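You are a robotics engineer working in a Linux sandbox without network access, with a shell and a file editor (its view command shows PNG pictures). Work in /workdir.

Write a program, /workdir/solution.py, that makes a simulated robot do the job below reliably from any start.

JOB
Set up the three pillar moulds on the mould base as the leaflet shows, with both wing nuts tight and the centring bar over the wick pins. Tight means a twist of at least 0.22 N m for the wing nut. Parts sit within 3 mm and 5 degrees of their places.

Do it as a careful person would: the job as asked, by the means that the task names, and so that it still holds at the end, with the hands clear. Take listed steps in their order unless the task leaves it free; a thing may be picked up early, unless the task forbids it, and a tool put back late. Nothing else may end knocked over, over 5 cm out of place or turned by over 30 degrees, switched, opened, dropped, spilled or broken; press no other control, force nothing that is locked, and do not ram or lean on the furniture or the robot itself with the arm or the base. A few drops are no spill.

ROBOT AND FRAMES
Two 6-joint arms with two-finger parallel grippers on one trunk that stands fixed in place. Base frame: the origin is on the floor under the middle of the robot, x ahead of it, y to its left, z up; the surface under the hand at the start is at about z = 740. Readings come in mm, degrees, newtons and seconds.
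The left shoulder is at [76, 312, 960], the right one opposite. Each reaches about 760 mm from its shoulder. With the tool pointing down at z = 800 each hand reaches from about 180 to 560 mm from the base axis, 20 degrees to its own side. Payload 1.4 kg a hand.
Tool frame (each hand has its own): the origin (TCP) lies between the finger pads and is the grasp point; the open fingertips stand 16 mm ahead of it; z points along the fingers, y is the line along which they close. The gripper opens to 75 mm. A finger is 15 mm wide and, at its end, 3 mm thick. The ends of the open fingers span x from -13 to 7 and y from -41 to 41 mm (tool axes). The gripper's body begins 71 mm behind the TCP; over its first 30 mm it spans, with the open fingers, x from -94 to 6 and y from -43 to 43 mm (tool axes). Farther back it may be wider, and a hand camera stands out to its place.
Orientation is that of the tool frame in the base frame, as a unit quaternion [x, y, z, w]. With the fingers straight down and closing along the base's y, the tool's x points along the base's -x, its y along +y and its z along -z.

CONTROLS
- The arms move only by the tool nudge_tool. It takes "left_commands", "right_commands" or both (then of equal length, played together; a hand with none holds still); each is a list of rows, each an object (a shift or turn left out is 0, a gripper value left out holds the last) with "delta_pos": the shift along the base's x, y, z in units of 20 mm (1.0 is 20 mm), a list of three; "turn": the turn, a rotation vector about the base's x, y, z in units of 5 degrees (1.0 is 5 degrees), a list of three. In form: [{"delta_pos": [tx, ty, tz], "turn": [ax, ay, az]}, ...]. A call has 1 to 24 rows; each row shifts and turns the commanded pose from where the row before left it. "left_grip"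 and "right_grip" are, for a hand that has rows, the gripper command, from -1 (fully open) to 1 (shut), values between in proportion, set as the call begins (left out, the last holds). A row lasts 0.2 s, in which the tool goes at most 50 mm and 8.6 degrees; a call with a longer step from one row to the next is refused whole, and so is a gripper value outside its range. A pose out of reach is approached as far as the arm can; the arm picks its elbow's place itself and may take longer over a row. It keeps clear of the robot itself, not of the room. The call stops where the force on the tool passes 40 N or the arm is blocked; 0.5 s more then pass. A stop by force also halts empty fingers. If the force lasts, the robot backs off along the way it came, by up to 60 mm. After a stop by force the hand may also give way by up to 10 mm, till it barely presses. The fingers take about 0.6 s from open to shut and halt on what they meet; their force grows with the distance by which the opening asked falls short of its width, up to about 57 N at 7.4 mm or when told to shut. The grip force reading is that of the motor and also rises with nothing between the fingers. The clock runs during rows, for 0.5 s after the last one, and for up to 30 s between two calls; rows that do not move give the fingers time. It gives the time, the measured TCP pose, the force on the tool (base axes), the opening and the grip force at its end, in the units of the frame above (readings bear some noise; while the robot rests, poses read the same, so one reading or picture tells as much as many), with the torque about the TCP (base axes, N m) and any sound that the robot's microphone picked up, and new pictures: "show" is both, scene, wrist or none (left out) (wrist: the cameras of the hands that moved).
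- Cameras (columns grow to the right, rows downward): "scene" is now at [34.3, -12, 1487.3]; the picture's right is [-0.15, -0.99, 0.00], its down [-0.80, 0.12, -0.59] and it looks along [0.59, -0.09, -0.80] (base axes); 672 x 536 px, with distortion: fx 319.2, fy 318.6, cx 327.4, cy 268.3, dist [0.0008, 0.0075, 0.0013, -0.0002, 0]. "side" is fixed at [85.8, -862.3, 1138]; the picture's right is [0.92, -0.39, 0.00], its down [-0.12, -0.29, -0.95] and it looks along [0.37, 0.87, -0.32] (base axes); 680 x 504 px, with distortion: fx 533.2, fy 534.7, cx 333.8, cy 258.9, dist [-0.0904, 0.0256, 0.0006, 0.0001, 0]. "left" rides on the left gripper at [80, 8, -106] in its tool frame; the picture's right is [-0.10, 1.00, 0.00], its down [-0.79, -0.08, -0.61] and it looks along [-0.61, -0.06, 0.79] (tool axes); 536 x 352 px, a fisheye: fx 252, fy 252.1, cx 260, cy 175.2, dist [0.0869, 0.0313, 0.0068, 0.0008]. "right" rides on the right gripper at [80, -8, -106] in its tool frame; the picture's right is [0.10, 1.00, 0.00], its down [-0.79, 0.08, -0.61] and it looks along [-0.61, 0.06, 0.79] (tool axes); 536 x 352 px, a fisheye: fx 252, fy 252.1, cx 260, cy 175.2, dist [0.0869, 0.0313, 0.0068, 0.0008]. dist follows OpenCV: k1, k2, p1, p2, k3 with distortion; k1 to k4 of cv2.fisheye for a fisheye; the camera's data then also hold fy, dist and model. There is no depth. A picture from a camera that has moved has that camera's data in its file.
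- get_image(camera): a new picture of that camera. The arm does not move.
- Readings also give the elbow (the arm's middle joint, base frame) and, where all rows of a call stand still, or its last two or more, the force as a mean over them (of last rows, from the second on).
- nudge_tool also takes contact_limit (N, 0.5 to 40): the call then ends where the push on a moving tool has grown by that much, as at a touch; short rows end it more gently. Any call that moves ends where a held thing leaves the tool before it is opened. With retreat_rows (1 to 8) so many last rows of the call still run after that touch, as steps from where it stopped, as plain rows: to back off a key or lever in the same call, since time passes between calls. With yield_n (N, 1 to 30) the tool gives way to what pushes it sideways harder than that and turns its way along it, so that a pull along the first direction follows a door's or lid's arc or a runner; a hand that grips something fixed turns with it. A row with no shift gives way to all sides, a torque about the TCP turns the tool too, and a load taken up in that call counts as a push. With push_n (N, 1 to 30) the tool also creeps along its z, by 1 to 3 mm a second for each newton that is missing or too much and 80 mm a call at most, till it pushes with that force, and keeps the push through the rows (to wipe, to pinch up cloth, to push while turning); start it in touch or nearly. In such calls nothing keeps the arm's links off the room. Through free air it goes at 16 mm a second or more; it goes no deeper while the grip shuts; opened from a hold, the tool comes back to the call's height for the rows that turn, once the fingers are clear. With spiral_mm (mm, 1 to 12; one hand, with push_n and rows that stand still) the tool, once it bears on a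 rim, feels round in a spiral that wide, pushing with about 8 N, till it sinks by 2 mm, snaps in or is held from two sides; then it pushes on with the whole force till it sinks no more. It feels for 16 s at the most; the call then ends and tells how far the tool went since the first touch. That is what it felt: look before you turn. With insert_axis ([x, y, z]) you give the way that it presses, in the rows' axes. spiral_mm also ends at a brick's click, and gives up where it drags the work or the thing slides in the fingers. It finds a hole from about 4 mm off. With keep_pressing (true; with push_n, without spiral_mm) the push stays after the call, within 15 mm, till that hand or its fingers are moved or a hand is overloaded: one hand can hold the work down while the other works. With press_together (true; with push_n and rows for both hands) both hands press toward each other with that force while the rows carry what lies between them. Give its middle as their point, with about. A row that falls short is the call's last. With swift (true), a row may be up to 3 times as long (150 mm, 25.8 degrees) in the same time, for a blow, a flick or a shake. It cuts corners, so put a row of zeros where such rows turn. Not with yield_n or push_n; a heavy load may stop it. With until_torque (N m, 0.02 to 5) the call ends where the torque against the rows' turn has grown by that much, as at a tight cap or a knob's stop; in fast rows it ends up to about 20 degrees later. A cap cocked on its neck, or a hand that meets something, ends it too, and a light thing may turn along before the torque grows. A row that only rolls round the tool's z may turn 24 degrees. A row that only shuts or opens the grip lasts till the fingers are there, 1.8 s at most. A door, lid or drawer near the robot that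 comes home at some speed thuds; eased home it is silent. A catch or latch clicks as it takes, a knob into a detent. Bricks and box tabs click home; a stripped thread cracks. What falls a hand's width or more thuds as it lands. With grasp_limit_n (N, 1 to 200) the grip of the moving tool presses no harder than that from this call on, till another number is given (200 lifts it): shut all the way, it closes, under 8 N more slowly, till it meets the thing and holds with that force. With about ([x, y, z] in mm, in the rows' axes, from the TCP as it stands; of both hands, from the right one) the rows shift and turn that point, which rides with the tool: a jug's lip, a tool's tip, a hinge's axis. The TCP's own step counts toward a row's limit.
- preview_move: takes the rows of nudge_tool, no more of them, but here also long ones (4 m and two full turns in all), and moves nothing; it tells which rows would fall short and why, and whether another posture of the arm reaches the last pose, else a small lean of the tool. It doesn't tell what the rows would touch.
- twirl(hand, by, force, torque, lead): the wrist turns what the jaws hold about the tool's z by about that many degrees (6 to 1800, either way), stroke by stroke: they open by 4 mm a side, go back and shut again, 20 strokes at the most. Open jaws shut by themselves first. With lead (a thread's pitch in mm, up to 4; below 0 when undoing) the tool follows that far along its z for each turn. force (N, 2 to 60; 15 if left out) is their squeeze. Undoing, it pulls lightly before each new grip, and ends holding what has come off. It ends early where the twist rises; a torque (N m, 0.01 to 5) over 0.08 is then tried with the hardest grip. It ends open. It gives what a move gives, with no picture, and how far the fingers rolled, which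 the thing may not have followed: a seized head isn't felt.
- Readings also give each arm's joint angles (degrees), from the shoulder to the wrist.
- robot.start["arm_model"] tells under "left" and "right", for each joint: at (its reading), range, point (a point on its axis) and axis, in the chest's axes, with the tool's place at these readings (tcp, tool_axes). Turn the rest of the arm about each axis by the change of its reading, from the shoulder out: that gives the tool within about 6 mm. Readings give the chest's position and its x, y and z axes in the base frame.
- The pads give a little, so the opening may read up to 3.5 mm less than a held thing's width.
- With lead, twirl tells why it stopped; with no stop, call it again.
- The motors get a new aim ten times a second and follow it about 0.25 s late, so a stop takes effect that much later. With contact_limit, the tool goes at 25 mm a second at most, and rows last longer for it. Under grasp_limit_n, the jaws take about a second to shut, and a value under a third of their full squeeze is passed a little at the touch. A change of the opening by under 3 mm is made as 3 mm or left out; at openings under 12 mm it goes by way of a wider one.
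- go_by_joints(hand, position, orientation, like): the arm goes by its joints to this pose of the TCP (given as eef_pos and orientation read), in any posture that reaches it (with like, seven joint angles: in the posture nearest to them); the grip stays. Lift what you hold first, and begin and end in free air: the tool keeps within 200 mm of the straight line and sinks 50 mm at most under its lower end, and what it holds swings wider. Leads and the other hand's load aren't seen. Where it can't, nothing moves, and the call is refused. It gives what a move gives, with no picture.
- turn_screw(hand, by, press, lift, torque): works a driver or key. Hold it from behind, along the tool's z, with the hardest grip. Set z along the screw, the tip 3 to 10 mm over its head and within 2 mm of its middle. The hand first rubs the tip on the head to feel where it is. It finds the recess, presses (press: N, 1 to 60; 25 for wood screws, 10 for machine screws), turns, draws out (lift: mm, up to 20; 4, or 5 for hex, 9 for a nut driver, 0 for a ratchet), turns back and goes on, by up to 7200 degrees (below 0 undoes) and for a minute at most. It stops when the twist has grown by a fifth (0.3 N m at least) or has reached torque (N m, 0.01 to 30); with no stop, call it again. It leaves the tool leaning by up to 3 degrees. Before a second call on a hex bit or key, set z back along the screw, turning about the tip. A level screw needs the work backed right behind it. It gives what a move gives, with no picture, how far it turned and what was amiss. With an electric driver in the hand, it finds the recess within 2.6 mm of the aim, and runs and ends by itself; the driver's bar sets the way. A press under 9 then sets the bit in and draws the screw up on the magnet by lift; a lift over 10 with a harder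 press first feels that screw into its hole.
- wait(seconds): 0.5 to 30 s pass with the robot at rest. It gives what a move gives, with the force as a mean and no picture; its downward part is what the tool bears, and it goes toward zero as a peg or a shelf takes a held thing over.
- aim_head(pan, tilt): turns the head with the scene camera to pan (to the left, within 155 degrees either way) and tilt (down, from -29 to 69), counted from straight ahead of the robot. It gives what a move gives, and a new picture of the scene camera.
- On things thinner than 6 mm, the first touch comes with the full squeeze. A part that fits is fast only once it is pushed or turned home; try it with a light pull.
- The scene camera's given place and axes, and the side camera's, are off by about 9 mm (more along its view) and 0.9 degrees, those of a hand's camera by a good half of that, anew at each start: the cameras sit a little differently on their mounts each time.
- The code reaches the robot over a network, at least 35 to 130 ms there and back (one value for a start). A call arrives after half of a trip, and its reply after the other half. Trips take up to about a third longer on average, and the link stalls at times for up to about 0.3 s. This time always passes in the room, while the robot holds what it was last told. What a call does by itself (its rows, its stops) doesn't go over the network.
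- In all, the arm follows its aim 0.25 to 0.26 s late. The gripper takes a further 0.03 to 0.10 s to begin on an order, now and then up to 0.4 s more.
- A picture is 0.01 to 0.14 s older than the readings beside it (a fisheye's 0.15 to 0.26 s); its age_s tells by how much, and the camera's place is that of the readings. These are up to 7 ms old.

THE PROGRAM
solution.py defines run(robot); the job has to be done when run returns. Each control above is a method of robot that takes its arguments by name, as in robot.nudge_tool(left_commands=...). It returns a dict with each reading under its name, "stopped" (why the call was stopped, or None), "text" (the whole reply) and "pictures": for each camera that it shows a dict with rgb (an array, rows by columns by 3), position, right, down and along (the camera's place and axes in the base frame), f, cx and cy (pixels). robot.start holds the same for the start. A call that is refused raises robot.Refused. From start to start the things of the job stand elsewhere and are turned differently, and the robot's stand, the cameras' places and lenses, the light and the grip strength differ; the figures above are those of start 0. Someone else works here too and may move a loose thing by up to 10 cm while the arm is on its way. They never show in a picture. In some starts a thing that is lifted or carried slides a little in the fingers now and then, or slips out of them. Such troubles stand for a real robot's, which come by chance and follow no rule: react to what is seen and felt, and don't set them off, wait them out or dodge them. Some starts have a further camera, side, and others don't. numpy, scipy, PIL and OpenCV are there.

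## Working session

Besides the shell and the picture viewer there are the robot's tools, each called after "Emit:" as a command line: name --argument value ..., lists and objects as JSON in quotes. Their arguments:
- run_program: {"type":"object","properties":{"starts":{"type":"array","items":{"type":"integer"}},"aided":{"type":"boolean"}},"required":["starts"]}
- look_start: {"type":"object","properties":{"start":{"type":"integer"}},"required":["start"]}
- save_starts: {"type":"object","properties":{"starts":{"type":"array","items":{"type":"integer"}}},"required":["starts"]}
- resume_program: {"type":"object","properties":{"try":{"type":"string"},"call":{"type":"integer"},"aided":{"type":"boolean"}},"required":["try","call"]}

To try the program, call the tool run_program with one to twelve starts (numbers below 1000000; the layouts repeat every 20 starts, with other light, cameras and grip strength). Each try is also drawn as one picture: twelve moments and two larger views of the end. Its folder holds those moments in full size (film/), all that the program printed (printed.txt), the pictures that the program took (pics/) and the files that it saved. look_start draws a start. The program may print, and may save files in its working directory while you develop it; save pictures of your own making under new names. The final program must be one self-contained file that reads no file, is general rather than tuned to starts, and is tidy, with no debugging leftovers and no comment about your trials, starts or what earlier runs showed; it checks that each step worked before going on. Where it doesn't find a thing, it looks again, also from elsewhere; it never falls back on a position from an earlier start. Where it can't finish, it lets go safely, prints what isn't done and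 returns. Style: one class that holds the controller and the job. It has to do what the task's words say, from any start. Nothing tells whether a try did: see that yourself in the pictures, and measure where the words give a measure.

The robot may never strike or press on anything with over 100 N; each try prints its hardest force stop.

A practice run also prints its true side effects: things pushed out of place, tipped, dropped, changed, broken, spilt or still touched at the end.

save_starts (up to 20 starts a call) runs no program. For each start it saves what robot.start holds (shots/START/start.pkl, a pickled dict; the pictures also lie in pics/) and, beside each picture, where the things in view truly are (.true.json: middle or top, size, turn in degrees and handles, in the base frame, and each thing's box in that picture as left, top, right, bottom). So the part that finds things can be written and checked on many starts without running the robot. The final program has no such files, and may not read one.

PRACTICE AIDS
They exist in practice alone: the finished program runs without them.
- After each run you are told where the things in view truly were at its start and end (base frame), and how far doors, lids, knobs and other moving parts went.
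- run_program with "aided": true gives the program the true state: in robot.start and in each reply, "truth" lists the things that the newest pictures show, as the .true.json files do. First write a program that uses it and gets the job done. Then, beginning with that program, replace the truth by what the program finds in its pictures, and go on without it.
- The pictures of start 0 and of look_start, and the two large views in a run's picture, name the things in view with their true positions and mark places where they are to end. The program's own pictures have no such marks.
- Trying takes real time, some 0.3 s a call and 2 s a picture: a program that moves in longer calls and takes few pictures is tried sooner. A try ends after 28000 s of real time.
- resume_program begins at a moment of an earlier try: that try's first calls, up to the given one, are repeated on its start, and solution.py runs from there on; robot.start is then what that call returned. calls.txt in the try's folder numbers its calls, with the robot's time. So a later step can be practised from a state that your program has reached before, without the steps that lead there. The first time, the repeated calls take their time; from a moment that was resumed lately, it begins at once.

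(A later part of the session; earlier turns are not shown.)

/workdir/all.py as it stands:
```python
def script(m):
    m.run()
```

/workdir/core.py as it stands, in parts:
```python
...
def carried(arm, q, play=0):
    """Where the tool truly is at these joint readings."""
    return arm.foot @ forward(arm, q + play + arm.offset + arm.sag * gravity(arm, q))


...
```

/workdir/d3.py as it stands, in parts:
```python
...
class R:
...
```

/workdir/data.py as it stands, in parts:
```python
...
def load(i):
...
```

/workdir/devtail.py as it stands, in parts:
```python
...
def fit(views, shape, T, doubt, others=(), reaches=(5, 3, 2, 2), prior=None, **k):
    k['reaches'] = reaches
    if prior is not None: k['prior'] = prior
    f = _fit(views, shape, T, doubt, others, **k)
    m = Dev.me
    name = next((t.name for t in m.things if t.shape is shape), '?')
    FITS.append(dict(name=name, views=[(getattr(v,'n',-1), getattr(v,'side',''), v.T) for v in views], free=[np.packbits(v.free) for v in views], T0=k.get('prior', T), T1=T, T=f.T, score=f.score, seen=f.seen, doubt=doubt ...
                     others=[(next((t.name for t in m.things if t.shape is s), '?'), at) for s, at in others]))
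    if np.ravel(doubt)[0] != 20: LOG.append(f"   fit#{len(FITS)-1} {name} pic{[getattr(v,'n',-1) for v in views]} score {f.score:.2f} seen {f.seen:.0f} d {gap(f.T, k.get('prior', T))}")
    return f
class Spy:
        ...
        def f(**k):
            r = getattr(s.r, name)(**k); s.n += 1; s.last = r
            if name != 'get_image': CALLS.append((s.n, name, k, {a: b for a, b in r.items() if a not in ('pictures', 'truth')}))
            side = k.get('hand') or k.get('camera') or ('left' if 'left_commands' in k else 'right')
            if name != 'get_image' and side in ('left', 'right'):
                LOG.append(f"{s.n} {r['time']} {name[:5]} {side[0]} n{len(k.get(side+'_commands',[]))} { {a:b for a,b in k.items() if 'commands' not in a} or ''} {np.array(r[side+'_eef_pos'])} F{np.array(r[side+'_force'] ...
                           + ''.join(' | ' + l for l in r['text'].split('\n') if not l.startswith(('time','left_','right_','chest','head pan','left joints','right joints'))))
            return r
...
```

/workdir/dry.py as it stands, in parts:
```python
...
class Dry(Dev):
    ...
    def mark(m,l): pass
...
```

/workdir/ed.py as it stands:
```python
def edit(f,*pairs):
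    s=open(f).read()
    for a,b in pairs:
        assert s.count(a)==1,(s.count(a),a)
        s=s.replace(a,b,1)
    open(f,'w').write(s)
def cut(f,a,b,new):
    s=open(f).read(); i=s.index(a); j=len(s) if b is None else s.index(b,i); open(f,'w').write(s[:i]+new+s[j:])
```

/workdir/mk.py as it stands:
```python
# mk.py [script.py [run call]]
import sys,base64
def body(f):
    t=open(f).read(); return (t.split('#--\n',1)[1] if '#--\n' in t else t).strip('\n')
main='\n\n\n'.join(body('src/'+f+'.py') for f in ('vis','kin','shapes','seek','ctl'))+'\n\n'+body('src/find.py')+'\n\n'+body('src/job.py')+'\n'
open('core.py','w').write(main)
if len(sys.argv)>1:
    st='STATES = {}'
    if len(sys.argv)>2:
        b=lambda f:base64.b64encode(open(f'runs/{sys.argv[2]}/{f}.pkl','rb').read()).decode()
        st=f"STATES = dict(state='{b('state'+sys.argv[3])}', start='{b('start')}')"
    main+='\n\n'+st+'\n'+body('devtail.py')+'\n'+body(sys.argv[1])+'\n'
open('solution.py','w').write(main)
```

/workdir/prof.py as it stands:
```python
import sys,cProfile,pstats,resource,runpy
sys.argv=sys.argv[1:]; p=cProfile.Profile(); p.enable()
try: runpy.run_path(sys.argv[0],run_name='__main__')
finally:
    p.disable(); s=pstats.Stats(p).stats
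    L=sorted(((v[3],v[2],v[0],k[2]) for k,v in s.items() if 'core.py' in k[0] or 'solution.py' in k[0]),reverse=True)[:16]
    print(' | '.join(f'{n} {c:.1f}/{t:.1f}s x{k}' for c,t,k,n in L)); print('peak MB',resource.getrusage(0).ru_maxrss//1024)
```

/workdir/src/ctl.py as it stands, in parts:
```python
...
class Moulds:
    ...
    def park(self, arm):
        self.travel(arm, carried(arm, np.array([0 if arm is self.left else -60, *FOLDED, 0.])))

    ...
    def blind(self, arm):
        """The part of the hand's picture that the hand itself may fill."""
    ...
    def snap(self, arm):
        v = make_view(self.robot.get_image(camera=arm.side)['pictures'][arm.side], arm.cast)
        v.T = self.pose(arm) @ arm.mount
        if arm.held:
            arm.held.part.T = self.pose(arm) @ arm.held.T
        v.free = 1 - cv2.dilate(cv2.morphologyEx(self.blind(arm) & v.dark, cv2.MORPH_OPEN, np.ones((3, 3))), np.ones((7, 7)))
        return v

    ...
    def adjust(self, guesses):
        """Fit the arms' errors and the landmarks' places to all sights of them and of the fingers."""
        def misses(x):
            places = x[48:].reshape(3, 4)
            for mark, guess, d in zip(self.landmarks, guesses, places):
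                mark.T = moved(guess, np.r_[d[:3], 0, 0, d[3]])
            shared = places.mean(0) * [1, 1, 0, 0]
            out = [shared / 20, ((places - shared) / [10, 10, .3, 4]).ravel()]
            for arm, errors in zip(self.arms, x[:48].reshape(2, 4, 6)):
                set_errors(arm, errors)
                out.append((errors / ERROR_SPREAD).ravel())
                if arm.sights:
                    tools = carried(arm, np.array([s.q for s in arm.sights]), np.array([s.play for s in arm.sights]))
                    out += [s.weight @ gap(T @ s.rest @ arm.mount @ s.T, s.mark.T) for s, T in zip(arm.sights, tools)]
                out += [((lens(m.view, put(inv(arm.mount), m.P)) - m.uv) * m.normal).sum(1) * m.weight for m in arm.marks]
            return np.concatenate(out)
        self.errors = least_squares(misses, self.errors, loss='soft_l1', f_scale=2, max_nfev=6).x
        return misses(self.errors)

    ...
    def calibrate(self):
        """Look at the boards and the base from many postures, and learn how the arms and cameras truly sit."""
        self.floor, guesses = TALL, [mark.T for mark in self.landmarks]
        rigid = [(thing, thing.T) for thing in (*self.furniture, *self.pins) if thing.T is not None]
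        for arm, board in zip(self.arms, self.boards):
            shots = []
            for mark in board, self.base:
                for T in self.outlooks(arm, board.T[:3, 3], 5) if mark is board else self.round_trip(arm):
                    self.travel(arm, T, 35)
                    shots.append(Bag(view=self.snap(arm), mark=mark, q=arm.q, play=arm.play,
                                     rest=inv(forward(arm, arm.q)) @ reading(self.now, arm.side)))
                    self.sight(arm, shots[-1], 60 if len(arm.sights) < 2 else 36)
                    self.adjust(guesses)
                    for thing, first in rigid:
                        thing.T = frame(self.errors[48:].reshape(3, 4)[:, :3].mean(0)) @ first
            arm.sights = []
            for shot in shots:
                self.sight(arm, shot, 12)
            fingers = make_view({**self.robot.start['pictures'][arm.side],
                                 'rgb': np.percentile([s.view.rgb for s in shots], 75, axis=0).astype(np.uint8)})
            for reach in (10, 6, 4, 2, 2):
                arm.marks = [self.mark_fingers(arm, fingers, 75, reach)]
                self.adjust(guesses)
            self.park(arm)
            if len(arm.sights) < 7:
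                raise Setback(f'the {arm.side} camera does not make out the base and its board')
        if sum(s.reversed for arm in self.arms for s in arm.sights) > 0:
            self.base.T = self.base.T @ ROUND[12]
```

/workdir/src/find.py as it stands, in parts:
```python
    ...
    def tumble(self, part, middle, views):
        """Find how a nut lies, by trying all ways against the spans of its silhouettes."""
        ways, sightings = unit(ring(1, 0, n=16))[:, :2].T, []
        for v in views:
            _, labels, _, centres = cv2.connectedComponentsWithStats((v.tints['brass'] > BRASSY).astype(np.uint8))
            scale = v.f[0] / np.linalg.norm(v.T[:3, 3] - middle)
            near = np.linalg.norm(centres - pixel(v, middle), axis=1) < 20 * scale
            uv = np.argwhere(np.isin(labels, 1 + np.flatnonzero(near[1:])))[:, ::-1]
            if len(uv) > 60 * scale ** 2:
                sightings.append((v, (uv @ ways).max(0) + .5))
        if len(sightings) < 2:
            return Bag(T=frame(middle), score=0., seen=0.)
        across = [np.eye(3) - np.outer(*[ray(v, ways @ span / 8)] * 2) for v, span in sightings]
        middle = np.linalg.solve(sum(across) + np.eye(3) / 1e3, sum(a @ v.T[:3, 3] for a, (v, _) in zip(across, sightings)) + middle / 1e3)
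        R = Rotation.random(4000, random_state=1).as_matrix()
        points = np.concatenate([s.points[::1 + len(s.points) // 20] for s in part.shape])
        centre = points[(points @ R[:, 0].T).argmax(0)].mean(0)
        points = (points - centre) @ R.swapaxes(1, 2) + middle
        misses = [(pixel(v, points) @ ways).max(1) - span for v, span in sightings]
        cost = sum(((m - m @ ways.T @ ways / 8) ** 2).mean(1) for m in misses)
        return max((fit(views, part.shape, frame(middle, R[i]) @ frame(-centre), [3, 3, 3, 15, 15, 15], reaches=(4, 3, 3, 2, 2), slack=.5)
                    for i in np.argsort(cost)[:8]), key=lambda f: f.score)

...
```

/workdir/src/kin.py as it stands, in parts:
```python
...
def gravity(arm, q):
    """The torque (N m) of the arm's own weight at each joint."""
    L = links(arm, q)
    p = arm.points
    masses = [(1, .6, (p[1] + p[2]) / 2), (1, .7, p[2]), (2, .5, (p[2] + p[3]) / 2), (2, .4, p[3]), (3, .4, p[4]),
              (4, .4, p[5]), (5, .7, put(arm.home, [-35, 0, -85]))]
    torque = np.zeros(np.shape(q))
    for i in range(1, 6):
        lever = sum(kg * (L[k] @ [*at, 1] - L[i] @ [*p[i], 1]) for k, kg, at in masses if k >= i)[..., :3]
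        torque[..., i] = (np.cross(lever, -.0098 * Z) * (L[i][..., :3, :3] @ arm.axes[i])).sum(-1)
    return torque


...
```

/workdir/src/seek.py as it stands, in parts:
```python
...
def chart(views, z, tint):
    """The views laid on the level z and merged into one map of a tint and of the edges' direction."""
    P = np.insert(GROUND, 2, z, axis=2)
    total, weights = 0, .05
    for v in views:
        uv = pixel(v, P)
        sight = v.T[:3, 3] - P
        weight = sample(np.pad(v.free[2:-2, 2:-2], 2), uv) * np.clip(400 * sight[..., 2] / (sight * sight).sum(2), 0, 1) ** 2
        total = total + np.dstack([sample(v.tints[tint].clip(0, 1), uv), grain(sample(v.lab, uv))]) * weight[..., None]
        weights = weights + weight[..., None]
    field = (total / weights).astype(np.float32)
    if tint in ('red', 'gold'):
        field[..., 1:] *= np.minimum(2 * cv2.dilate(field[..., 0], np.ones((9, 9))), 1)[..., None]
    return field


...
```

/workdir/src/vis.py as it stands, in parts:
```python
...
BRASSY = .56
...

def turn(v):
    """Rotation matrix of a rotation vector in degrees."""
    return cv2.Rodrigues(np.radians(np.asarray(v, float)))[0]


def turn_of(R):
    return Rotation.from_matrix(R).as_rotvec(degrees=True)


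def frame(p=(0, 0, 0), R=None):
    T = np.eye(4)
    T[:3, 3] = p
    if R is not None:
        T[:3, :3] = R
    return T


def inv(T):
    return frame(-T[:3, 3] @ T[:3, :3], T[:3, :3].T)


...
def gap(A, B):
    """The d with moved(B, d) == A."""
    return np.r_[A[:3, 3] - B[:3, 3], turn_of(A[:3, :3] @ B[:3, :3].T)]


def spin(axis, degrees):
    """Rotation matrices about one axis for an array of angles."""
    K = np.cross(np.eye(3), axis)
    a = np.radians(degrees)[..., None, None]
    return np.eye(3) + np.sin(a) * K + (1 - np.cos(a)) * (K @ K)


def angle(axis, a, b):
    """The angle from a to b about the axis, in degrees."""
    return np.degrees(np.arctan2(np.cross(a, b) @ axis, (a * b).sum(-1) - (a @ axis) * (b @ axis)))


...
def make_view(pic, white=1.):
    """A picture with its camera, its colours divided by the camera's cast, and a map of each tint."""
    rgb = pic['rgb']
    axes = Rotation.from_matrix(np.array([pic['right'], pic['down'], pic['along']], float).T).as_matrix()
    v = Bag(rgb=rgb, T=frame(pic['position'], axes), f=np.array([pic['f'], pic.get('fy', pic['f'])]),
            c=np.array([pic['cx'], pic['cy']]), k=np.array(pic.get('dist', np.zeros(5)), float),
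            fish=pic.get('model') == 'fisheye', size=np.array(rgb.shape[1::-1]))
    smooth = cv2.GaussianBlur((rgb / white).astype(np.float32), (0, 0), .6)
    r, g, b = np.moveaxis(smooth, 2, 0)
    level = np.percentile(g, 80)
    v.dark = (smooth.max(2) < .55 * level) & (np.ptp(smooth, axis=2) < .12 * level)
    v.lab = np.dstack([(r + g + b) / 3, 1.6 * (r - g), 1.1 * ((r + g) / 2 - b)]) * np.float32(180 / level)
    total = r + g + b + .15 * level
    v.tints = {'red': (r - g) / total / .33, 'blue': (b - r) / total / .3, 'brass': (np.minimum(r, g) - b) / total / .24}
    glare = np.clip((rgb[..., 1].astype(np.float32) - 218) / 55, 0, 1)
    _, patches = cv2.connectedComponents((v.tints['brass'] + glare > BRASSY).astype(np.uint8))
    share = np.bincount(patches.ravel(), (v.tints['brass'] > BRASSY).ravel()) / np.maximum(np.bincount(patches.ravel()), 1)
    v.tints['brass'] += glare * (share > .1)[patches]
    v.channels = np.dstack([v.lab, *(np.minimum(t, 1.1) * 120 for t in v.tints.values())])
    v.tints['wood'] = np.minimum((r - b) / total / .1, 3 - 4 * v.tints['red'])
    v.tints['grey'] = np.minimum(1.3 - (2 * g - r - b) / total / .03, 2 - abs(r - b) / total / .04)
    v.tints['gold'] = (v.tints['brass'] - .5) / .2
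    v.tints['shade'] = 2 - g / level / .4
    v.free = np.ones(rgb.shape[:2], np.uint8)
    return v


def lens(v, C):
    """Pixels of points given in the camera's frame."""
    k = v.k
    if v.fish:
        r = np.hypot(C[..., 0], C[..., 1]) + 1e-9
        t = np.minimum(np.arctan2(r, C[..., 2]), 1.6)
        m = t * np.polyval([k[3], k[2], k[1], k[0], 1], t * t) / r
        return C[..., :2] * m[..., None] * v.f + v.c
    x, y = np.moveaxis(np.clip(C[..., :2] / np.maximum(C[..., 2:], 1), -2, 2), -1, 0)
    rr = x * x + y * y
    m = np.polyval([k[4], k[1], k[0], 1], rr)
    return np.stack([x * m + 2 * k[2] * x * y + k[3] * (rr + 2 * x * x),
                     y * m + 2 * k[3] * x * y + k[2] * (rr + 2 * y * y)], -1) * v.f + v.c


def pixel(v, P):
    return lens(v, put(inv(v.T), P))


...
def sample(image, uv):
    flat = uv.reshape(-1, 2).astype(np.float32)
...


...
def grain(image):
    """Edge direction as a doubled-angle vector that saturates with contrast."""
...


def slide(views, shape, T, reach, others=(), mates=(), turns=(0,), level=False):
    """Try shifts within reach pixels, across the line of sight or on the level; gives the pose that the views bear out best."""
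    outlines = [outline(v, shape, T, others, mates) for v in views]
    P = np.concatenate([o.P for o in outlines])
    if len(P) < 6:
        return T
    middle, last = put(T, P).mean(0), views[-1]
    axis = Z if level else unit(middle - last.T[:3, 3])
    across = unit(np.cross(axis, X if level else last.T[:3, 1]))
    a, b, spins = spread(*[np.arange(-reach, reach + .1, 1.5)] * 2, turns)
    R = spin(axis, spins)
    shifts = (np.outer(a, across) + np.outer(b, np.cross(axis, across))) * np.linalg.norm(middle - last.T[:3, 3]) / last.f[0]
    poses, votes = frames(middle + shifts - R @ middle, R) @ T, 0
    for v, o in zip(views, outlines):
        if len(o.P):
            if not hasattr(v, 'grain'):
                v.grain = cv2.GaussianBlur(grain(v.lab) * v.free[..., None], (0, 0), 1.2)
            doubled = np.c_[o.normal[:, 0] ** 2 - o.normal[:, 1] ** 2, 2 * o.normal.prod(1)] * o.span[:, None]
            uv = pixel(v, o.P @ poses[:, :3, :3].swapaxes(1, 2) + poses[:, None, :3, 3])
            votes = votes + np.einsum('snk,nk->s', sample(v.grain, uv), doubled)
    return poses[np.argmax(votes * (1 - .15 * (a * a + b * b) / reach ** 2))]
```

```bash
cd /workdir; sed -n 1335,1368p runs/032_start3/log.txt | cut -c1-200; echo ...; sed -n 1438,1460p runs/032_start3/log.txt | cut -c1-260; echo ...; sed -n 1620,1700p runs/032_start3/log.txt | cut -c1-200
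```

```text
638 1195.7 nudge r n3  [ 582.9 -235.8  879.9] F[-5.3  0.5 -0.1] o38.2 
639 1196.9 nudge r n3  [ 581.6 -238.1  875.6] F[-1.3  0.4 -1.1] o38.2 
640 1198.2 nudge r n3  [ 583.9 -237.1  876.5] F[1.9 0.5 0.1] o38.2 
641 1199.5 nudge r n3  [ 580.2 -236.2  874.4] F[-2.  -0.3 -1.4] o38.2 
>> hover [-2.   0.2  0.2  0.2  0.6 -0.1] [-2.0, -0.3, -1.4]
   fit#1021 base pic[642] score 0.48 seen 1656 d [ 7.2 -1.2  4.4 -0.2  0.1 -0.2]
   fit#1022 base pic[642] score 0.18 seen 1830 d [ 3.3  0.6  2.2  0.2 -0.7 -0.4]
   fit#1023 wing nut pic[642] score 0.52 seen 149 d [ 0.4 -0.1 -0.2  0.   0.7 -0.1]
   fit#1024 wing nut pic[642] score 0.53 seen 151 d [ 0.4 -0.2 -0.1  0.   0.7 -0.1]
   fit#1025 wing nut pic[642] score 0.52 seen 151 d [ 0.4 -0.1 -0.2  0.   0.7 -0.1]
>> HOLD [ 0.4 -0.2 -0.1  0.   0.7 -0.1] ([584.0, -229.0, 867.0], -21, 1) ([570.0, -236.0, 869.0], 159.0, 1)
643 1201.1 nudge r n3  [ 584.2 -235.4  877.9] F[-0.4 -0.1  0.4] o38.2 
644 1202.3 nudge r n3  [ 582.6 -234.7  875.5] F[-3.9 -0.6 -0.6] o38.2 
645 1203.6 nudge r n3  [ 585.3 -234.8  877.9] F[ 2.4 -0.7 -0.4] o38.2 
646 1204.8 nudge r n3  [ 583.8 -234.5  876.9] F[-0.6  0.9 -0.3] o38.2 
>> hover [ 0.4 -0.2  2.5  0.   0.2  0.1] [-0.6, 0.9, -0.3]
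647 1206.3 nudge r n4  [ 582.  -233.9  873.9] F[-2.   0.2  0. ] o38.2 
648 1207.7 nudge r n4  [ 583.6 -233.   872. ] F[-1.8  0.7  0.2] o38.2 
649 1209.2 nudge r n4  [ 581.7 -233.9  870.2] F[ 0.6 -1.   1.8] o38.2 
>> lower [-1.6  1.3 -4.1  0.2  0.1 -0.3] [0.6, -1.0, 1.8]
650 1210.4 nudge r n3  [ 582.2 -233.6  870.5] F[-1.2  0.2  2.5] o38.2 
651 1213.9 nudge r n14  [ 574.5 -234.9  861.1] F[-1.  -0.2  3.8] o38.2 
652 1215.1 nudge r n3  [ 575.5 -233.6  862. ] F[ 4.3 -0.1 -5.8] o38.2 
653 1216.4 nudge r n3  [ 574.  -233.1  860.8] F[2.5 0.8 3.1] o38.2 
>> THREAD True [ -6.5   1.4  -7.   -0.4   0.6 -60. ] [2.5, 0.8, 3.1]
654 1217.4 nudge r n1 {'right_grip': -0.30666666666666664, 'grasp_limit_n': 200} [ 574.  -232.9  860.8] F[ 3.3 -0.4  0.9] o49.0 
655 1219.5 nudge r n7  [ 546.9 -237.3  896.7] F[ 0.9  0.4 -0.1] o49.0 
   fit#1026 base pic[656] score 0.64 seen 887 d [ 0.7  0.8 -2.  -0.8  0.3 -0.2]
   fit#1027 base pic[656] score 0.64 seen 887 d [ 0.7  0.8 -2.  -0.8  0.4 -0.2]
   fit#1028 wing nut pic[656] score 0.49 seen 159 d [-0.3 -0.4 -0.3 -2.1 -0.8  0.9]
   fit#1029 wing nut pic[656] score 0.47 seen 159 d [-0.2 -0.4 -0.3 -2.  -0.8  0.8]
>> SEAT wing nut True ([587.0, -228.0, 867.0], -81, 1) ([575.0, -233.0, 865.0], 99.0, 0)
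657 1221.0 wait r n0 {'seconds': 0.5} [ 546.9 -237.3  896.7] F[ 1.4 -0.4  0.7] o49.0 
== MARK wing nut call 657 t 1221.0
...
   fit#1070 wing nut pic[686, 688] score 0.70 seen 258 d [-0.9  0.4 -0.  -1.7  0.6 -0.3]
   fit#1071 wing nut pic[686, 688] score 0.70 seen 258 d [-0.8  0.4  0.1 -1.5  0.7 -0.2]
   fit#1072 wing nut pic[686, 688] score 0.70 seen 258 d [-0.8  0.4  0.1 -1.5  0.7 -0.2]
   fit#1073 wing nut pic[686, 688] score 0.69 seen 261 d [-0.1  0.  -0.  -0.1  0.   0.1]
   fit#1074 centring bar pic[686, 688] score 0.00 seen 0 d [0. 0. 0. 0. 0. 0.]
>> INSPECT wing nut ([427.0, -408.0, 755.0], -179, 116) ([414.0, -413.0, 755.0], 179.0, 116)
>> PLAN wing nut right cost 6.9 final False grasp 6 [ 427.2 -417.3  759. ] [ 586.2 -363.3  752.9] tilts 35 50 31
689 1281.0 nudge r n1 {'right_grip': -0.46666666666666656, 'grasp_limit_n': 200} [ 406.8 -419.7  827.1] F[ 1.7 -0.9  0.3] o55.1 
690 1284.1 nudge r n12  [ 422.7 -377.9  805. ] F[-0.4  0.2  0.5] o55.1 
   fit#1075 clamp board pic[691] score 0.69 seen 1003 d [ 1.  -1.8 -2.6  0.3  0.4  0.1]
   fit#1076 clamp board pic[691] score 0.69 seen 1003 d [ 1.  -1.9 -2.6  0.3  0.4  0.1]
   fit#1077 wing nut pic[691] score 0.56 seen 152 d [ 0.  -0.2 -0.3  0.  -0.  -0.1]
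   fit#1078 wing nut pic[691] score 0.57 seen 152 d [ 0.  -0.2 -0.3  0.  -0.  -0.1]
692 1286.2 nudge r n6  [ 421.4 -392.5  783.9] F[-0.4 -0.3 -0.1] o55.1 
693 1287.7 nudge r n4  [ 418.  -401.7  771.8] F[-0.1 -0.2  0.6] o55.1 
694 1288.9 nudge r n3  [ 421.4 -404.8  766.6] F[-1.7  0.3  0.9] o55.1 
695 1290.2 nudge r n3  [ 421.7 -405.4  766.1] F[-0.5 -1.1  2.2] o55.1 
696 1291.4 nudge r n3  [ 421.7 -405.5  766.3] F[-0.5  0.7  3.2] o55.1 
697 1292.7 nudge r n3  [ 422.  -405.2  766. ] F[0.4 0.7 4.1] o55.1 
698 1294.5 nudge r n1 {'right_grip': 1.0, 'grasp_limit_n': 25} [ 422.2 -405.9  766.1] F[-0.4  0.5  4.1] o38.2 
699 1296.8 nudge r n8  [ 419.4 -406.5  789.1] F[ 0.3  0.1 -1. ] o38.2 
700 1298.7 nudge r n24  [ 431.6 -404.9  819.1] F[2.2 1.5 0.2] o18.7 stopped in row 5 (right hand): the held thing left the tool; the commanded pose is now the measured one | stopped in row 5 (right hand): the held thing left the tool; the commanded pose is now
>> SETBACK wing nut it slipped out of the fingers call 700
...
777 1443.6 nudge r n3  [ 393.5 -128.8  881.6] F[2.4 0.2 0.4] o38.2 
778 1444.9 nudge r n3  [ 393.2 -129.1  882. ] F[-1.  -0.3 -1.3] o38.2 
779 1446.1 nudge r n3  [ 394.2 -129.1  883.2] F[-0.4  0.1 -0.4] o38.2 
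>> hover [-1.2  0.8  3.6  0.1  0.   0. ] [-0.4, 0.1, -0.4]
780 1447.6 nudge r n4  [ 397.4 -128.6  882.3] F[ 0.6  0.7 -0.3] o38.2 
781 1449.0 nudge r n4  [ 396.3 -129.5  878.7] F[ 1.5 -0.1  1.8] o38.2 
782 1450.5 nudge r n4  [ 396.5 -129.3  878.6] F[0.4 0.6 3.2] o38.2 
783 1451.9 nudge r n4  [ 396.6 -129.4  878.5] F[0.2 0.5 3. ] o38.2 
>> lower [ 1.4  0.5 -0.8  0.2 -0.4 -0. ] [0.2, 0.5, 3.0]
784 1453.2 nudge r n3  [ 396.6 -129.9  878.4] F[-0.5  0.6  2.2] o38.2 
785 1456.6 nudge r n14  [ 396.4 -129.5  869.7] F[0.9 0.  0.3] o38.2 
786 1457.9 nudge r n3  [ 396.8 -129.5  869.9] F[ 3.4  0.9 -5.6] o38.2 
787 1459.1 nudge r n3  [ 396.6 -129.4  869.9] F[-1.2 -0.7 -0.4] o38.2 
>> THREAD True [  3.3   0.8  -1.1   0.   -0.4 -60.2] [-1.2, -0.7, -0.4]
788 1460.2 nudge r n1 {'right_grip': -0.30666666666666664, 'grasp_limit_n': 200} [ 396.5 -129.3  869.9] F[-0.2 -1.4  0.2] o49.0 
789 1462.2 nudge r n7  [ 390.2 -147.5  911. ] F[-0.1 -0.4 -0.6] o49.0 
   fit#1168 base pic[790] score 0.61 seen 1270 d [-1.3 -0.2 -2.5 -1.1  0.9 -0.1]
   fit#1169 base pic[790] score 0.58 seen 1317 d [-1.3 -0.2 -2.3 -1.   0.9 -0.1]
   fit#1170 wing nut pic[790] score 0.53 seen 157 d [-0.4 -0.4 -1.3  1.2 -0.3 -0.1]
   fit#1171 wing nut pic[790] score 0.52 seen 157 d [-0.4 -0.4 -1.3  1.2 -0.2 -0.1]
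>> SEAT wing nut True ([406.0, -118.0, 867.0], -21, 0) ([394.0, -122.0, 865.0], 159.0, 0)
791 1463.6 wait r n0 {'seconds': 0.5} [ 390.2 -147.5  911.1] F[ 0.1 -0.5 -0.3] o49.0 
== MARK wing nut call 791 t 1463.6
792 1464.5 nudge r n1 {'right_grip': -0.33333333333333326, 'grasp_limit_n': 200} [ 390.3 -147.5  911.1] F[ 0.   0.7 -0.5] o49.0 
793 1467.5 nudge r n12  [ 560.7 -235.   885.9] F[-2.3  0.7  0.5] o49.0 
   fit#1172 base pic[794] score 0.58 seen 908 d [ 1.1 -0.4 -1.3 -0.8  0.4 -0.3]
   fit#1173 base pic[794] score 0.58 seen 908 d [ 1.1 -0.4 -1.3 -0.8  0.4 -0.3]
   fit#1174 wing nut pic[794] score 0.43 seen 174 d [-0.5  0.3 -0.1 -0.  -0.  -3.1]
   fit#1175 wing nut pic[794] score 0.45 seen 174 d [-0.5  0.4 -0.1  0.  -0.  -3.2]
795 1469.0 nudge r n3  [ 564.3 -235.3  884.6] F[-0.8 -0.1 -1. ] o49.0 
796 1470.5 nudge r n4  [ 569.5 -236.6  868.7] F[-1.4 -0.9 -0.4] o49.0 
797 1471.7 nudge r n3  [ 574.8 -234.   863.6] F[-1.8 -0.4  0.5] o49.0 
798 1473.3 nudge r n1 {'right_grip': 1.0, 'grasp_limit_n': 200} [ 575.6 -234.4  864. ] F[-1.2 -0.3  0.7] o37.8 
799 1476.5 nudge r n13 {'until_torque': 0.25} [ 577.3 -232.9  871. ] F[0.6 0.6 1.5] o37.8 
800 1477.4 nudge r n1 {'right_grip': -0.30666666666666664, 'grasp_limit_n': 200} [ 576.8 -233.7  871.3] F[-1.9 -0.8  0.4] o48.6 
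801 1479.0 nudge r n5  [ 567.2 -223.7  889. ] F[-0.3  1.  -0.5] o48.6 
>> STROKE False ([587.0, -228.0, 867.0], -135, 1) ([575.0, -233.0, 865.0], 99.0, 0)
802 1484.1 nudge r n24  [ 669.9 -167.6 1053.3] F[4.  0.4 1.5] o48.6  | right hand out of reach, approached as far as the arm can: row 21 (row 21: joint 4 at its end (1 is at the shoulder); short by 10
803 1485.0 nudge r n8  [ 673.9 -166.3 1034.2] F[ 6.   0.9 -0.5] o48.6  | right hand out of reach, approached as far as the arm can: row 1 (row 1: joint 4 at its end (1 is at the shoulder); short by 26
   fit#1176 base pic[804] score 0.00 seen 0 d [0. 0. 0. 0. 0. 0.]
   fit#1177 base pic[804] score 0.00 seen 0 d [0. 0. 0. 0. 0. 0.]
   fit#1178 wing nut pic[804] score 0.00 seen 0 d [ 0.  0.  0. -0.  0.  0.]
   fit#1179 wing nut pic[804] score 0.00 seen 0 d [ 0.  0.  0. -0.  0.  0.]
805 1486.1 nudge r n24  [ 674.  -166.3 1033.8] F[ 1.  -0.4  2.1] o48.6  | right hand out of reach, approached as far as the arm can: row 1 (row 1: joint 4 at its end (1 is at the shoulder); short by 9
806 1486.9 nudge r n7  [ 673.9 -166.1 1033.7] F[0.7 0.6 1.9] o48.6  | right hand out of reach, approached as far as the arm can: row 1 (row 1: joint 4 at its end (1 is at the shoulder); short by 7.0 m
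807 1487.8 nudge r n24  [ 674.3 -166.1 1032.4] F[ 1.9 -1.   2.1] o48.6  | right hand out of reach, approached as far as the arm can: row 1 (row 1: joint 4 at its end (1 is at the shoulder); short by 9
808 1488.6 nudge r n6  [ 673.9 -167.  1029.7] F[ 0.8 -1.   1.9] o48.6  | right hand out of reach, approached as far as the arm can: row 1 (row 1: joint 4 at its end (1 is at the shoulder); short by 6.
809 1489.5 nudge r n24  [ 673.9 -167.  1027.6] F[ 0.6 -1.   1.5] o48.6  | right hand out of reach, approached as far as the arm can: row 1 (row 1: joint 4 at its end (1 is at the shoulder); short by 8
810 1490.3 nudge r n5  [ 674.5 -166.7 1026.3] F[ 1.4 -0.4  2. ] o48.6  | right hand out of reach, approached as far as the arm can: row 1 (row 1: joint 4 at its end (1 is at the shoulder); short by 6.
811 1491.2 nudge r n24  [ 674.4 -167.2 1026. ] F[2.5 0.1 2. ] o48.6  | right hand out of reach, approached as far as the arm can: row 1 (row 1: joint 4 at its end (1 is at the shoulder); short by 9.0 
812 1492.0 nudge r n4  [ 674.9 -167.8 1026. ] F[2.  0.3 1.7] o48.6  | right hand out of reach, approached as far as the arm can: row 1 (row 1: joint 4 at its end (1 is at the shoulder); short by 6.0 m
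813 1492.9 nudge r n24  [ 674.5 -167.3 1026. ] F[5.  1.3 1.5] o48.6  | right hand out of reach, approached as far as the arm can: row 1 (row 1: joint 4 at its end (1 is at the shoulder); short by 9.0 
814 1493.7 nudge r n4  [ 674.9 -168.6 1021.9] F[ 0.  -1.3  2.3] o48.6  | right hand out of reach, approached as far as the arm can: row 1 (row 1: joint 4 at its end (1 is at the shoulder); short by 7.
815 1494.6 nudge r n24  [ 675.6 -168.2 1019.5] F[ 1.4 -1.1  2.2] o48.6  | right hand out of reach, approached as far as the arm can: row 1 (row 1: joint 4 at its end (1 is at the shoulder); short by 9
816 1495.4 nudge r n4  [ 676.2 -168.2 1018.3] F[ 1.2 -1.1  1.7] o48.6  | right hand out of reach, approached as far as the arm can: row 1 (row 1: joint 4 at its end (1 is at the shoulder); short by 6.
817 1496.5 nudge r n1 {'right_grip': 1.0, 'grasp_limit_n': 200} [ 675.5 -168.6 1017.2] F[3.1 0.8 1.2] o0.0 
818 1497.7 nudge r n1 {'right_grip': -0.30666666666666664, 'grasp_limit_n': 200} [ 675.6 -168.6 1017.4] F[2.1 0.2 1.8] o49.0 
819 1499.0 nudge r n7  [ 671.8 -165.6 1015.9] F[ 8.3  2.9 -1.1] o49.0  | right hand out of reach, approached as far as the arm can: row 2 (row 2: joint 4 at its end (1 is at the shoulder); short by 10
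>> SETBACK wing nut the fingers did not close on it call 819
820 1499.9 nudge r n1 {'right_grip': -0.33333333333333326, 'grasp_limit_n': 200} [ 671.8 -165.7 1015.4] F[4.3 0.8 0.6] o49.0 
821 1501.0 nudge r n9  [ 671.9 -165.9 1015.4] F[ 1.4 -1.4  0.5] o49.0  | right hand out of reach, approached as far as the arm can: row 1 (row 1: joint 4 at its end (1 is at the shoulder); short by 34
   fit#1180 base pic[822] score 0.00 seen 0 d [0. 0. 0. 0. 0. 0.]
   fit#1181 base pic[822] score 0.00 seen 0 d [0. 0. 0. 0. 0. 0.]
   fit#1182 wing nut pic[822] score 0.00 seen 0 d [ 0.  0.  0. -0.  0.  0.]
   fit#1183 wing nut pic[822] score 0.00 seen 0 d [ 0.  0.  0. -0.  0.  0.]
823 1502.0 nudge r n24  [ 671.9 -165.6 1015.2] F[2.7 0.5 0.9] o49.0  | right hand out of reach, approached as far as the arm can: row 1 (row 1: joint 4 at its end (1 is at the shoulder); short by 9.0 
824 1502.9 nudge r n5  [ 671.9 -165.7 1015.2] F[1.9 0.3 2. ] o49.0  | right hand out of reach, approached as far as the arm can: row 1 (row 1: joint 4 at its end (1 is at the shoulder); short by 6.0 m
825 1503.9 nudge r n24  [ 671.9 -165.6 1015.2] F[2.7 0.1 1.3] o49.0  | right hand out of reach, approached as far as the arm can: row 1 (row 1: joint 4 at its end (1 is at the shoulder); short by 8.0 
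826 1504.7 nudge r n4  [ 671.7 -165.3 1015.2] F[4.3 0.8 0.5] o49.0  | right hand out of reach, approached as far as the arm can: row 1 (row 1: joint 4 at its end (1 is at the shoulder); short by 7.0 m
827 1505.6 nudge r n24  [ 671.7 -166.7 1014.4] F[3.5 0.7 2.1] o49.0  | right hand out of reach, approached as far as the arm can: row 1 (row 1: joint 4 at its end (1 is at the shoulder); short by 9.0 
828 1506.4 nudge r n3  [ 671.8 -167.1 1014.3] F[ 0.1 -1.   4. ] o49.0  | right hand out of reach, approached as far as the arm can: row 1 (row 1: joint 4 at its end (1 is at the shoulder); short by 7.
829 1507.2 nudge r n24  [ 672.  -167.  1012.3] F[1.8 0.6 0.7] o49.0  | right hand out of reach, approached as far as the arm can: row 1 (row 1: joint 4 at its end (1 is at the shoulder); short by 9.0 
830 1508.2 nudge r n3  [ 671.8 -167.7 1009.1] F[ 0.6 -0.9  1.9] o49.0  | right hand out of reach, approached as far as the arm can: row 1 (row 1: joint 4 at its end (1 is at the shoulder); short by 7.
831 1509.1 nudge r n24  [ 671.8 -168.1 1009.1] F[3.1 0.3 1.7] o49.0  | right hand out of reach, approached as far as the arm can: row 1 (row 1: joint 4 at its end (1 is at the shoulder); short by 9.0 
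832 1510.1 nudge r n2  [ 671.8 -168.1 1008.9] F[ 2.6 -0.1  1.3] o49.0 
833 1511.0 nudge r n24  [ 672.1 -168.9 1008.5] F[2.2 0.6 1.8] o49.0  | right hand out of reach, approached as far as the arm can: row 1 (row 1: joint 4 at its end (1 is at the shoulder); short by 10.0
834 1512.0 nudge r n2  [ 671.9 -168.7 1008.1] F[3.  0.3 2.4] o49.0 
835 1513.3 nudge r n1 {'right_grip': 1.0, 'grasp_limit_n': 200} [ 671.9 -168.5 1008. ] F[2.1 0.2 0.8] o0.0 
836 1514.5 nudge r n1 {'right_grip': -0.33333333333333326, 'grasp_limit_n': 200} [ 671.9 -168.5 1008. ] F[2.5 0.4 2.5] o50.0 
837 1515.6 nudge r n7  [ 667.3 -165.8 1000.4] F[6.4 2.  0.2] o50.0  | right hand out of reach, approached as far as the arm can: row 2 (row 2: joint 4 at its end (1 is at the shoulder); short by 9.0 m
>> SETBACK wing nut the fingers did not close on it call 837
```

```bash
cd /workdir; cat > q1.py <<'E'
import pickle,sys,numpy as np
np.set_printoptions(precision=1,suppress=True,linewidth=200)
C=pickle.load(open(f'runs/{sys.argv[1]}/calls.pkl','rb')); a,b=map(int,sys.argv[2:4])
for n,name,k,r in C:
    if a<=n<=b:
        s='left' if 'left_commands' in k else 'right'
        print(n,np.array(r[s+'_eef_pos']),np.array(r[s+'_joint angles']),'F',np.array(r[s+'_force']),'M',r[s+'_ft_torque'],r[s+'_opening'])
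        if len(sys.argv)>4: print(np.array([x.get('delta_pos',[0]*3)+x.get('turn',[0]*3) for x in k.get(s+'_commands',[])])*([20]*3+[5]*3)); print(r['text'][:600] if 'reach' in r['text'] else '')
E
python q1.py 032_start3 793 801; python q1.py 032_start3 802 802 v; python - <<'E'
import pickle
s=pickle.load(open('/workdir/runs/032_start3/start.pkl','rb')); print(s['arm_model']['right']['range'])
E
```

```text
793 [ 560.7 -235.   885.9] [ 7.8 36.2  0.  80.7 32.7 90.7 -2.4] F [-2.3  0.7  0.5] M [0.01, 0.04, 0.03] 49.0
795 [ 564.3 -235.3  884.6] [ 7.7 36.4  0.  81.  31.4 90.7 -1.8] F [-0.8 -0.1 -1. ] M [0.01, 0.04, 0.0] 49.0
796 [ 569.5 -236.6  868.7] [ 7.5 39.   0.  80.2 30.3 90.6 -1.9] F [-1.4 -0.9 -0.4] M [0.0, 0.02, -0.06] 49.0
797 [ 574.8 -234.   863.6] [ 7.6 40.4  0.  79.  29.8 90.3 -2.1] F [-1.8 -0.4  0.5] M [-0.01, 0.04, -0.03] 49.0
798 [ 575.6 -234.4  864. ] [ 7.5 40.8  0.  78.3 30.4 90.4 -2. ] F [-1.2 -0.3  0.7] M [-0.01, -0.05, -0.05] 37.8
799 [ 577.3 -232.9  871. ] [ 14.2  53.9   0.   52.9  58.6 123.1  52.9] F [0.6 0.6 1.5] M [0.01, 0.15, 0.05] 37.8
800 [ 576.8 -233.7  871.3] [ 14.2  54.1   0.   52.5  59.1 123.3  52.9] F [-1.9 -0.8  0.4] M [-0.01, 0.06, 0.06] 48.6
801 [ 567.2 -223.7  889. ] [ 15.6  52.3   0.   51.6  63.  123.8  55.1] F [-0.3  1.  -0.5] M [0.02, -0.04, -0.01] 48.6
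802 [ 669.9 -167.6 1053.3] [ 25.2  54.1   0.   80.8 -78.6 134.5 -46.1] F [4.  0.4 1.5] M [-0.27, 0.62, 0.0] 48.6
[[-16.3  -1.   32.9   0.1  -0.   -0.3]
 [-18.2  -2.   31.7  -0.    0.    0. ]
 [-20.4  -3.   30.2  -0.    0.    0. ]
 [-22.5  -3.9  28.5  -0.    0.    0. ]
 [-24.5  -4.8  26.7  -0.    0.    0. ]
 [-20.8  -4.4  21.5  -0.2  -0.2   0.8]
 [ 37.6  11.4 -14.3  -0.8  -3.8   5. ]
 [ 34.9  10.8  -8.8  -1.3  -4.3   5. ]
 [ 33.3  10.5  -6.5  -1.8  -4.5   4.6]
 [ 31.2  10.1  -4.1  -2.3  -4.7   4.2]
 [ 28.6   9.6  -1.8  -2.7  -4.8   3.7]
 [ 25.5   8.8   0.3  -3.1  -5.    3.1]
 [ 21.9   7.8   2.3  -3.4  -5.2   2.5]
 [ 17.8   6.6   4.1  -3.6  -5.3   1.8]
 [ 13.2   5.1   5.4  -3.8  -5.4   1. ]
 [  8.1   3.4   6.2  -3.8  -5.5   0.2]
 [  2.5   1.4   6.5  -3.7  -5.5  -0.6]
 [ -3.4  -0.8   6.   -3.4  -5.5  -1.5]
 [ -9.6  -3.3   4.7  -3.1  -5.4  -2.4]
 [-15.9  -5.9   2.4  -2.6  -5.3  -3.2]
 [-22.1  -8.6  -0.8  -1.9  -5.   -3.9]
 [-27.9 -11.2  -5.   -1.1  -4.7  -4.6]
 [-23.2  -9.5 -13.6  -0.3  -3.4  -3.9]
 [  8.4   4.2 -33.7   0.2  -0.3   0. ]]
time: 1484.1
left_eef_pos: [173.0, 297.9, 990.2]
left_orientation: [-0.004, 1.0, -0.002, 0.023]
left_force: [0.0, -0.5, -0.8]
left_ft_torque: [0.03, 0.0, 0.02]
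left_opening: 51.8
left_gripper_force: 0.0
left_joint angles: [0.5, -27.8, 0.0, 122.7, 82.5, 89.9, 1.0]
left_elbow: [-42.9, 300.9, 1194.0]
right_eef_pos: [669.9, -167.6, 1053.3]
right_orientation: [0.017, 0.549, -0.324, 0.77]
right_force: [4.0, 0.4, 1.5]
right_ft_torque: [-0.27, 0.62, 0.0]
right_opening: 48.6
right_gripper_force: 0.0
right_joint angles: [25.2, 54.1, 0.0, 80.8, -78.6, 134.5, -46.1]
right_elbow: [272.0, -200.9, 1115.0]
ri
[[-148.0, 173.0], [-88.0, 118.0], [0.0, 0.0], [2.0, 175.0], [-88.0, 88.0], [2.0, 178.0], [-118.0, 118.0]]
```

```bash
cd /workdir; cat > e1.py <<'E'
from ed import *
cut('src/vis.py',"    smooth = cv2.GaussianBlur((rgb / white)","def lens(",'''    v.smooth = cv2.GaussianBlur((rgb / white).astype(np.float32), (0, 0), .6)
    v.level = float(np.percentile(v.smooth[..., 1], 80))
    r, g, b = np.moveaxis(v.smooth, 2, 0) * (180 / v.level)
    v.channels = np.dstack([(r + g + b) / 3, 1.6 * (r - g), 1.1 * ((r + g) / 2 - b),
                            *(np.minimum(tint_map(v, tint), 1.1) * 120 for tint in ('red', 'blue', 'brass'))])
    v.free = np.ones(rgb.shape[:2], np.uint8)
    return v


def tint_map(v, tint):
    """How well each pixel answers to a tint, from about 0 to about 1."""
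    r, g, b = np.moveaxis(v.smooth, 2, 0)
    total = r + g + b + .15 * v.level
    if tint == 'brass':
        brass, glare = (np.minimum(r, g) - b) / total / .24, np.clip((v.rgb[..., 1].astype(np.float32) - 218) / 55, 0, 1)
        patches = cv2.connectedComponents((brass + glare > BRASSY).astype(np.uint8))[1]
        share = np.bincount(patches.ravel(), (brass > BRASSY).ravel()) / np.maximum(np.bincount(patches.ravel()), 1)
        return brass + glare * (share > .1)[patches]
    return {'red': lambda: (r - g) / total / .33,
            'blue': lambda: (b - r) / total / .3,
            'wood': lambda: np.minimum((r - b) / total / .1, 3 - 4 * tint_map(v, 'red')),
            'grey': lambda: np.minimum(1.3 - (2 * g - r - b) / total / .03, 2 - abs(r - b) / total / .04),
            'gold': lambda: (tint_map(v, 'brass') - .5) / .2,
            'shade': lambda: 2 - g / v.level / .4}[tint]()


''')
edit('src/vis.py',("its colours divided by the camera's cast, and a map of each tint.","its colours divided by the camera's cast, and the channels in which edges are sought."),
("grain(v.lab) * v.free","grain(v.channels[..., :3]) * v.free"),
('''            doubled = np.c_[o.normal[:, 0] ** 2 - o.normal[:, 1] ** 2, 2 * o.normal.prod(1)] * o.span[:, None]
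            uv = pixel(v, o.P @ poses[:, :3, :3].swapaxes(1, 2) + poses[:, None, :3, 3])
            votes = votes + np.einsum('snk,nk->s', sample(v.grain, uv), doubled)
''','''            doubled = np.c_[o.normal[:, 0] ** 2 - o.normal[:, 1] ** 2, 2 * o.normal.prod(1)] * o.span[:, None]
            points = np.insert(o.P, 3, 1, axis=1)[::stride].astype(np.float32)
            batches = np.array_split((inv(v.T) @ poses)[:, :3].swapaxes(1, 2).astype(np.float32), 1 + len(poses) // 400)
            votes = votes + np.concatenate([sample(v.grain, lens(v, points @ B)).reshape(len(B), -1) @ doubled[::stride].ravel()
                                            for B in batches])
'''),
("    for v, o in zip(views, outlines):\n        if len(o.P):","    stride = 1 + len(P) // 400\n    for v, o in zip(views, outlines):\n        if len(o.P):"),
('''    return np.r_[A[:3, 3] - B[:3, 3], turn_of(A[:3, :3] @ B[:3, :3].T)]''','''    return np.concatenate([(A - B)[..., :3, 3], turn_of(A[..., :3, :3] @ B[..., :3, :3].swapaxes(-1, -2))], -1)'''),
('''def turn_of(R):
    return Rotation.from_matrix(R).as_rotvec(degrees=True)
''','''def turn_of(R):
    """Rotation vectors in degrees of one or many rotation matrices."""
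    return np.degrees([cv2.Rodrigues(M)[0] for M in R.reshape(-1, 3, 3)]).reshape(R.shape[:-1])
'''),
)
cut('src/vis.py','def lens(','def pixel(','''def lens(v, C):
    """Pixels of points given in the camera's frame."""
    k, (x, y, z) = v.k, np.moveaxis(C, -1, 0)
    if v.fish:
        r = np.sqrt(x * x + y * y) + 1e-9
        t = np.minimum(np.arctan2(r, z), 1.6)
        tt = t * t
        m = t * (1 + tt * (k[0] + tt * (k[1] + tt * (k[2] + tt * k[3])))) / r
        x, y = x * m, y * m
    else:
        x, y = np.clip([x, y] / np.maximum(z, 1), -2, 2)
        rr = x * x + y * y
        m = 1 + rr * (k[0] + rr * (k[1] + rr * k[4]))
        x, y = x * m + 2 * k[2] * x * y + k[3] * (rr + 2 * x * x), y * m + 2 * k[3] * x * y + k[2] * (rr + 2 * y * y)
    return np.stack([x * v.f[0] + v.c[0], y * v.f[1] + v.c[1]], -1)


''')
edit('src/vis.py',("f=np.array([pic['f'], pic.get('fy', pic['f'])]),","f=(pic['f'], pic.get('fy', pic['f'])),"),
("c=np.array([pic['cx'], pic['cy']]), k=np.array(pic.get('dist', np.zeros(5)), float),","c=(pic['cx'], pic['cy']), k=list(pic.get('dist', [0] * 5)),"))
edit('src/seek.py',("sample(v.tints[tint].clip(0, 1), uv), grain(sample(v.lab, uv))","sample(tint_map(v, tint).clip(0, 1), uv), grain(sample(v.channels[..., :3], uv))"))
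edit('src/find.py',("(v.tints['brass'] > BRASSY)","(v.channels[..., 5] > 120 * BRASSY)"))
edit('src/ctl.py',("        v.free = 1 - cv2.dilate(cv2.morphologyEx(self.blind(arm) & v.dark,","        dark = (v.smooth.max(2) < .55 * v.level) & (np.ptp(v.smooth, axis=2) < .12 * v.level)\n        v.free = 1 - cv2.dilate(cv2.morphologyEx(self.blind(arm) & dark,"),
('''                    tools = carried(arm, np.array([s.q for s in arm.sights]), np.array([s.play for s in arm.sights]))
                    out += [s.weight @ gap(T @ s.rest @ arm.mount @ s.T, s.mark.T) for s, T in zip(arm.sights, tools)]
''','''                    q, play, rest, seen, weight, known = map(np.array, zip(*[(s.q, s.play, s.rest, s.T, s.weight, s.mark.T) for s in arm.sights]))
                    out.append((weight @ gap(carried(arm, q, play) @ rest @ arm.mount @ seen, known)[..., None]).ravel())
'''),
("            self.park(arm)\n            if len(arm.sights) < 7:","            for shot in shots:\n                del shot.view\n            self.park(arm)\n            if len(arm.sights) < 7:"))
E
python e1.py; python mk.py all.py; python prof.py d8.py 0 1; python - <<'E'
import cv2,numpy as np
from scipy.spatial.transform import Rotation as R
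for a in (1e-4,1e-3,1e-2,179.9,179.9999,180):
    v=np.array([1,2,3.])/14**.5*a; M=R.from_rotvec(v,degrees=True).as_matrix(); print(a,np.degrees(cv2.Rodrigues(M)[0].ravel()),v)
E
```

```text
0 38 ['sssssbbbbbbbbbb', 'cccccbbbbbbbbbb'] rev 2.46 [-0.3  0.5  0. ] [-0.5  0.4  0. ] [0.1 0.4 0.1] leaf [5. 4.] tray [ 236. -225.]
1 38 ['sssssbbbbbbbbbb', 'cccccbbbbbbbbbb'] rev -2.40 [-1.2 -0.1 -0.1] [-1.2 -0.3 -0.1] [-1.4 -0.1 -0. ] leaf [-3. -1.] tray [ 222. -210.]
calibrate 75.5/0.0s x2 | adjust 47.1/0.0s x80 | misses 45.6/1.4s x22940 | carried 35.5/0.2s x33960 | sight 26.2/0.0s x120 | gravity 23.9/1.2s x33960 | links 22.9/3.0s x68040 | fit 20.6/0.6s x737 | spin 20.1/4.0s x410544 | best 19.5/0.0s x200 | <genexpr> 19.4/0.0s x880 | forward 11.4/0.1s x34080 | outline 9.6/0.2s x4222 | edges_seen 8.7/1.5s x4222 | match 8.7/0.4s x3705 | profiles 8.2/2.7s x3705
peak MB 413
0.0001 [0. 0. 0.] [2.67261242e-05 5.34522484e-05 8.01783726e-05]
0.001 [0.00026726 0.00053452 0.00080178] [0.00026726 0.00053452 0.00080178]
0.01 [0.00267261 0.00534522 0.00801784] [0.00267261 0.00534522 0.00801784]
179.9 [ 48.08029742  96.16059484 144.24089226] [ 48.08029742  96.16059484 144.24089226]
179.9999 [ 48.10699682  96.21399364 144.32099045] [ 48.10699682  96.21399364 144.32099045]
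180 [ 48.10702354  96.21404709 144.32107063] [ 48.10702354  96.21404709 144.32107063]
```

```bash
cd /workdir; cat > e2.py <<'E'
from ed import *
edit('src/vis.py',("    K = np.cross(np.eye(3), axis)\n","    x, y, z = axis\n    K = np.array([[0, -z, y], [z, 0, -x], [-y, x, 0]])\n"),
("def turn(v):",'''def cross(a, b):
    """The cross product along the last axis; for small arrays much quicker than numpy's."""
    return a[..., [1, 2, 0]] * b[..., [2, 0, 1]] - a[..., [2, 0, 1]] * b[..., [1, 2, 0]]


def turn(v):'''),("np.arctan2(np.cross(a, b) @ axis","np.arctan2(cross(a, b) @ axis"))
edit('src/kin.py',("(np.cross(lever, -.0098 * Z)","(cross(lever, -.0098 * Z)"))
edit('src/ctl.py',("f_scale=2, max_nfev=6).x","f_scale=2, max_nfev=4).x"))
edit('devtail.py',(" free=[np.packbits(v.free) for v in views],"," free=[np.packbits(v.free) for v in views] if len(views)<3 else None,"))
E
python e2.py; python mk.py all.py; python prof.py d8.py 0 1; python prof.py d10.py 5
```

```text
0 21 ['sssssbbbbbbbbbb', 'cccccbbbbbbbbbb'] rev 2.47 [10.4  2.   0.6] [7.7 1.9 0.5] [11.4  2.3  1.3] leaf [15.  5.] tray [ 235. -225.]
1 21 ['sssssbbbbbbbbbb', 'cccccbbbbbbbbbb'] rev -2.39 [-1.7  2.9 -0.1] [-2.6  3.1  0.1] [-6.5  8.1 -0.8] leaf [-5.  4.] tray [ 225. -213.]
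calibrate 41.9/0.0s x2 | sight 27.4/0.0s x120 | fit 21.6/0.7s x737 | best 20.4/0.0s x200 | <genexpr> 20.4/0.0s x880 | adjust 12.2/0.0s x80 | misses 11.4/0.6s x11140 | outline 10.1/0.2s x4222 | edges_seen 9.1/1.6s x4222 | match 9.0/0.4s x3705 | profiles 8.5/2.8s x3705 | find_bench 8.1/0.0s x2 | search 8.0/0.0s x10 | slide 7.2/1.0s x537 | carried 7.0/0.1s x14280 | matches 5.9/0.0s x10
peak MB 407
5 32 0.74/2710 0.85/525 0.85/416 0.74/509 leaf [5. 2.] 0 tray [0. 0. 0.] se e2 se e3 se e3 tu e1 tu e2 tu e2 pl e3 nu e2 **nu e6 t83/0 y0** ba e3
search 34.5/0.0s x10 | survey 31.6/0.0s x1 | candidate 15.3/0.0s x137 | fit 13.0/0.5s x188 | matches 13.0/0.1s x21 | <genexpr> 12.7/0.0s x220 | <genexpr> 11.7/0.0s x1520 | outline 8.7/0.2s x8432 | edges_seen 7.5/1.4s x8432 | find_bench 4.0/0.0s x1 | chart 3.3/0.3s x13 | pixel 3.2/0.1s x52644 | match 3.0/0.2s x4531 | depth_in 2.9/1.5s x27442 | distance 2.8/0.6s x3490 | lens 2.7/1.8s x56736
peak MB 432
```

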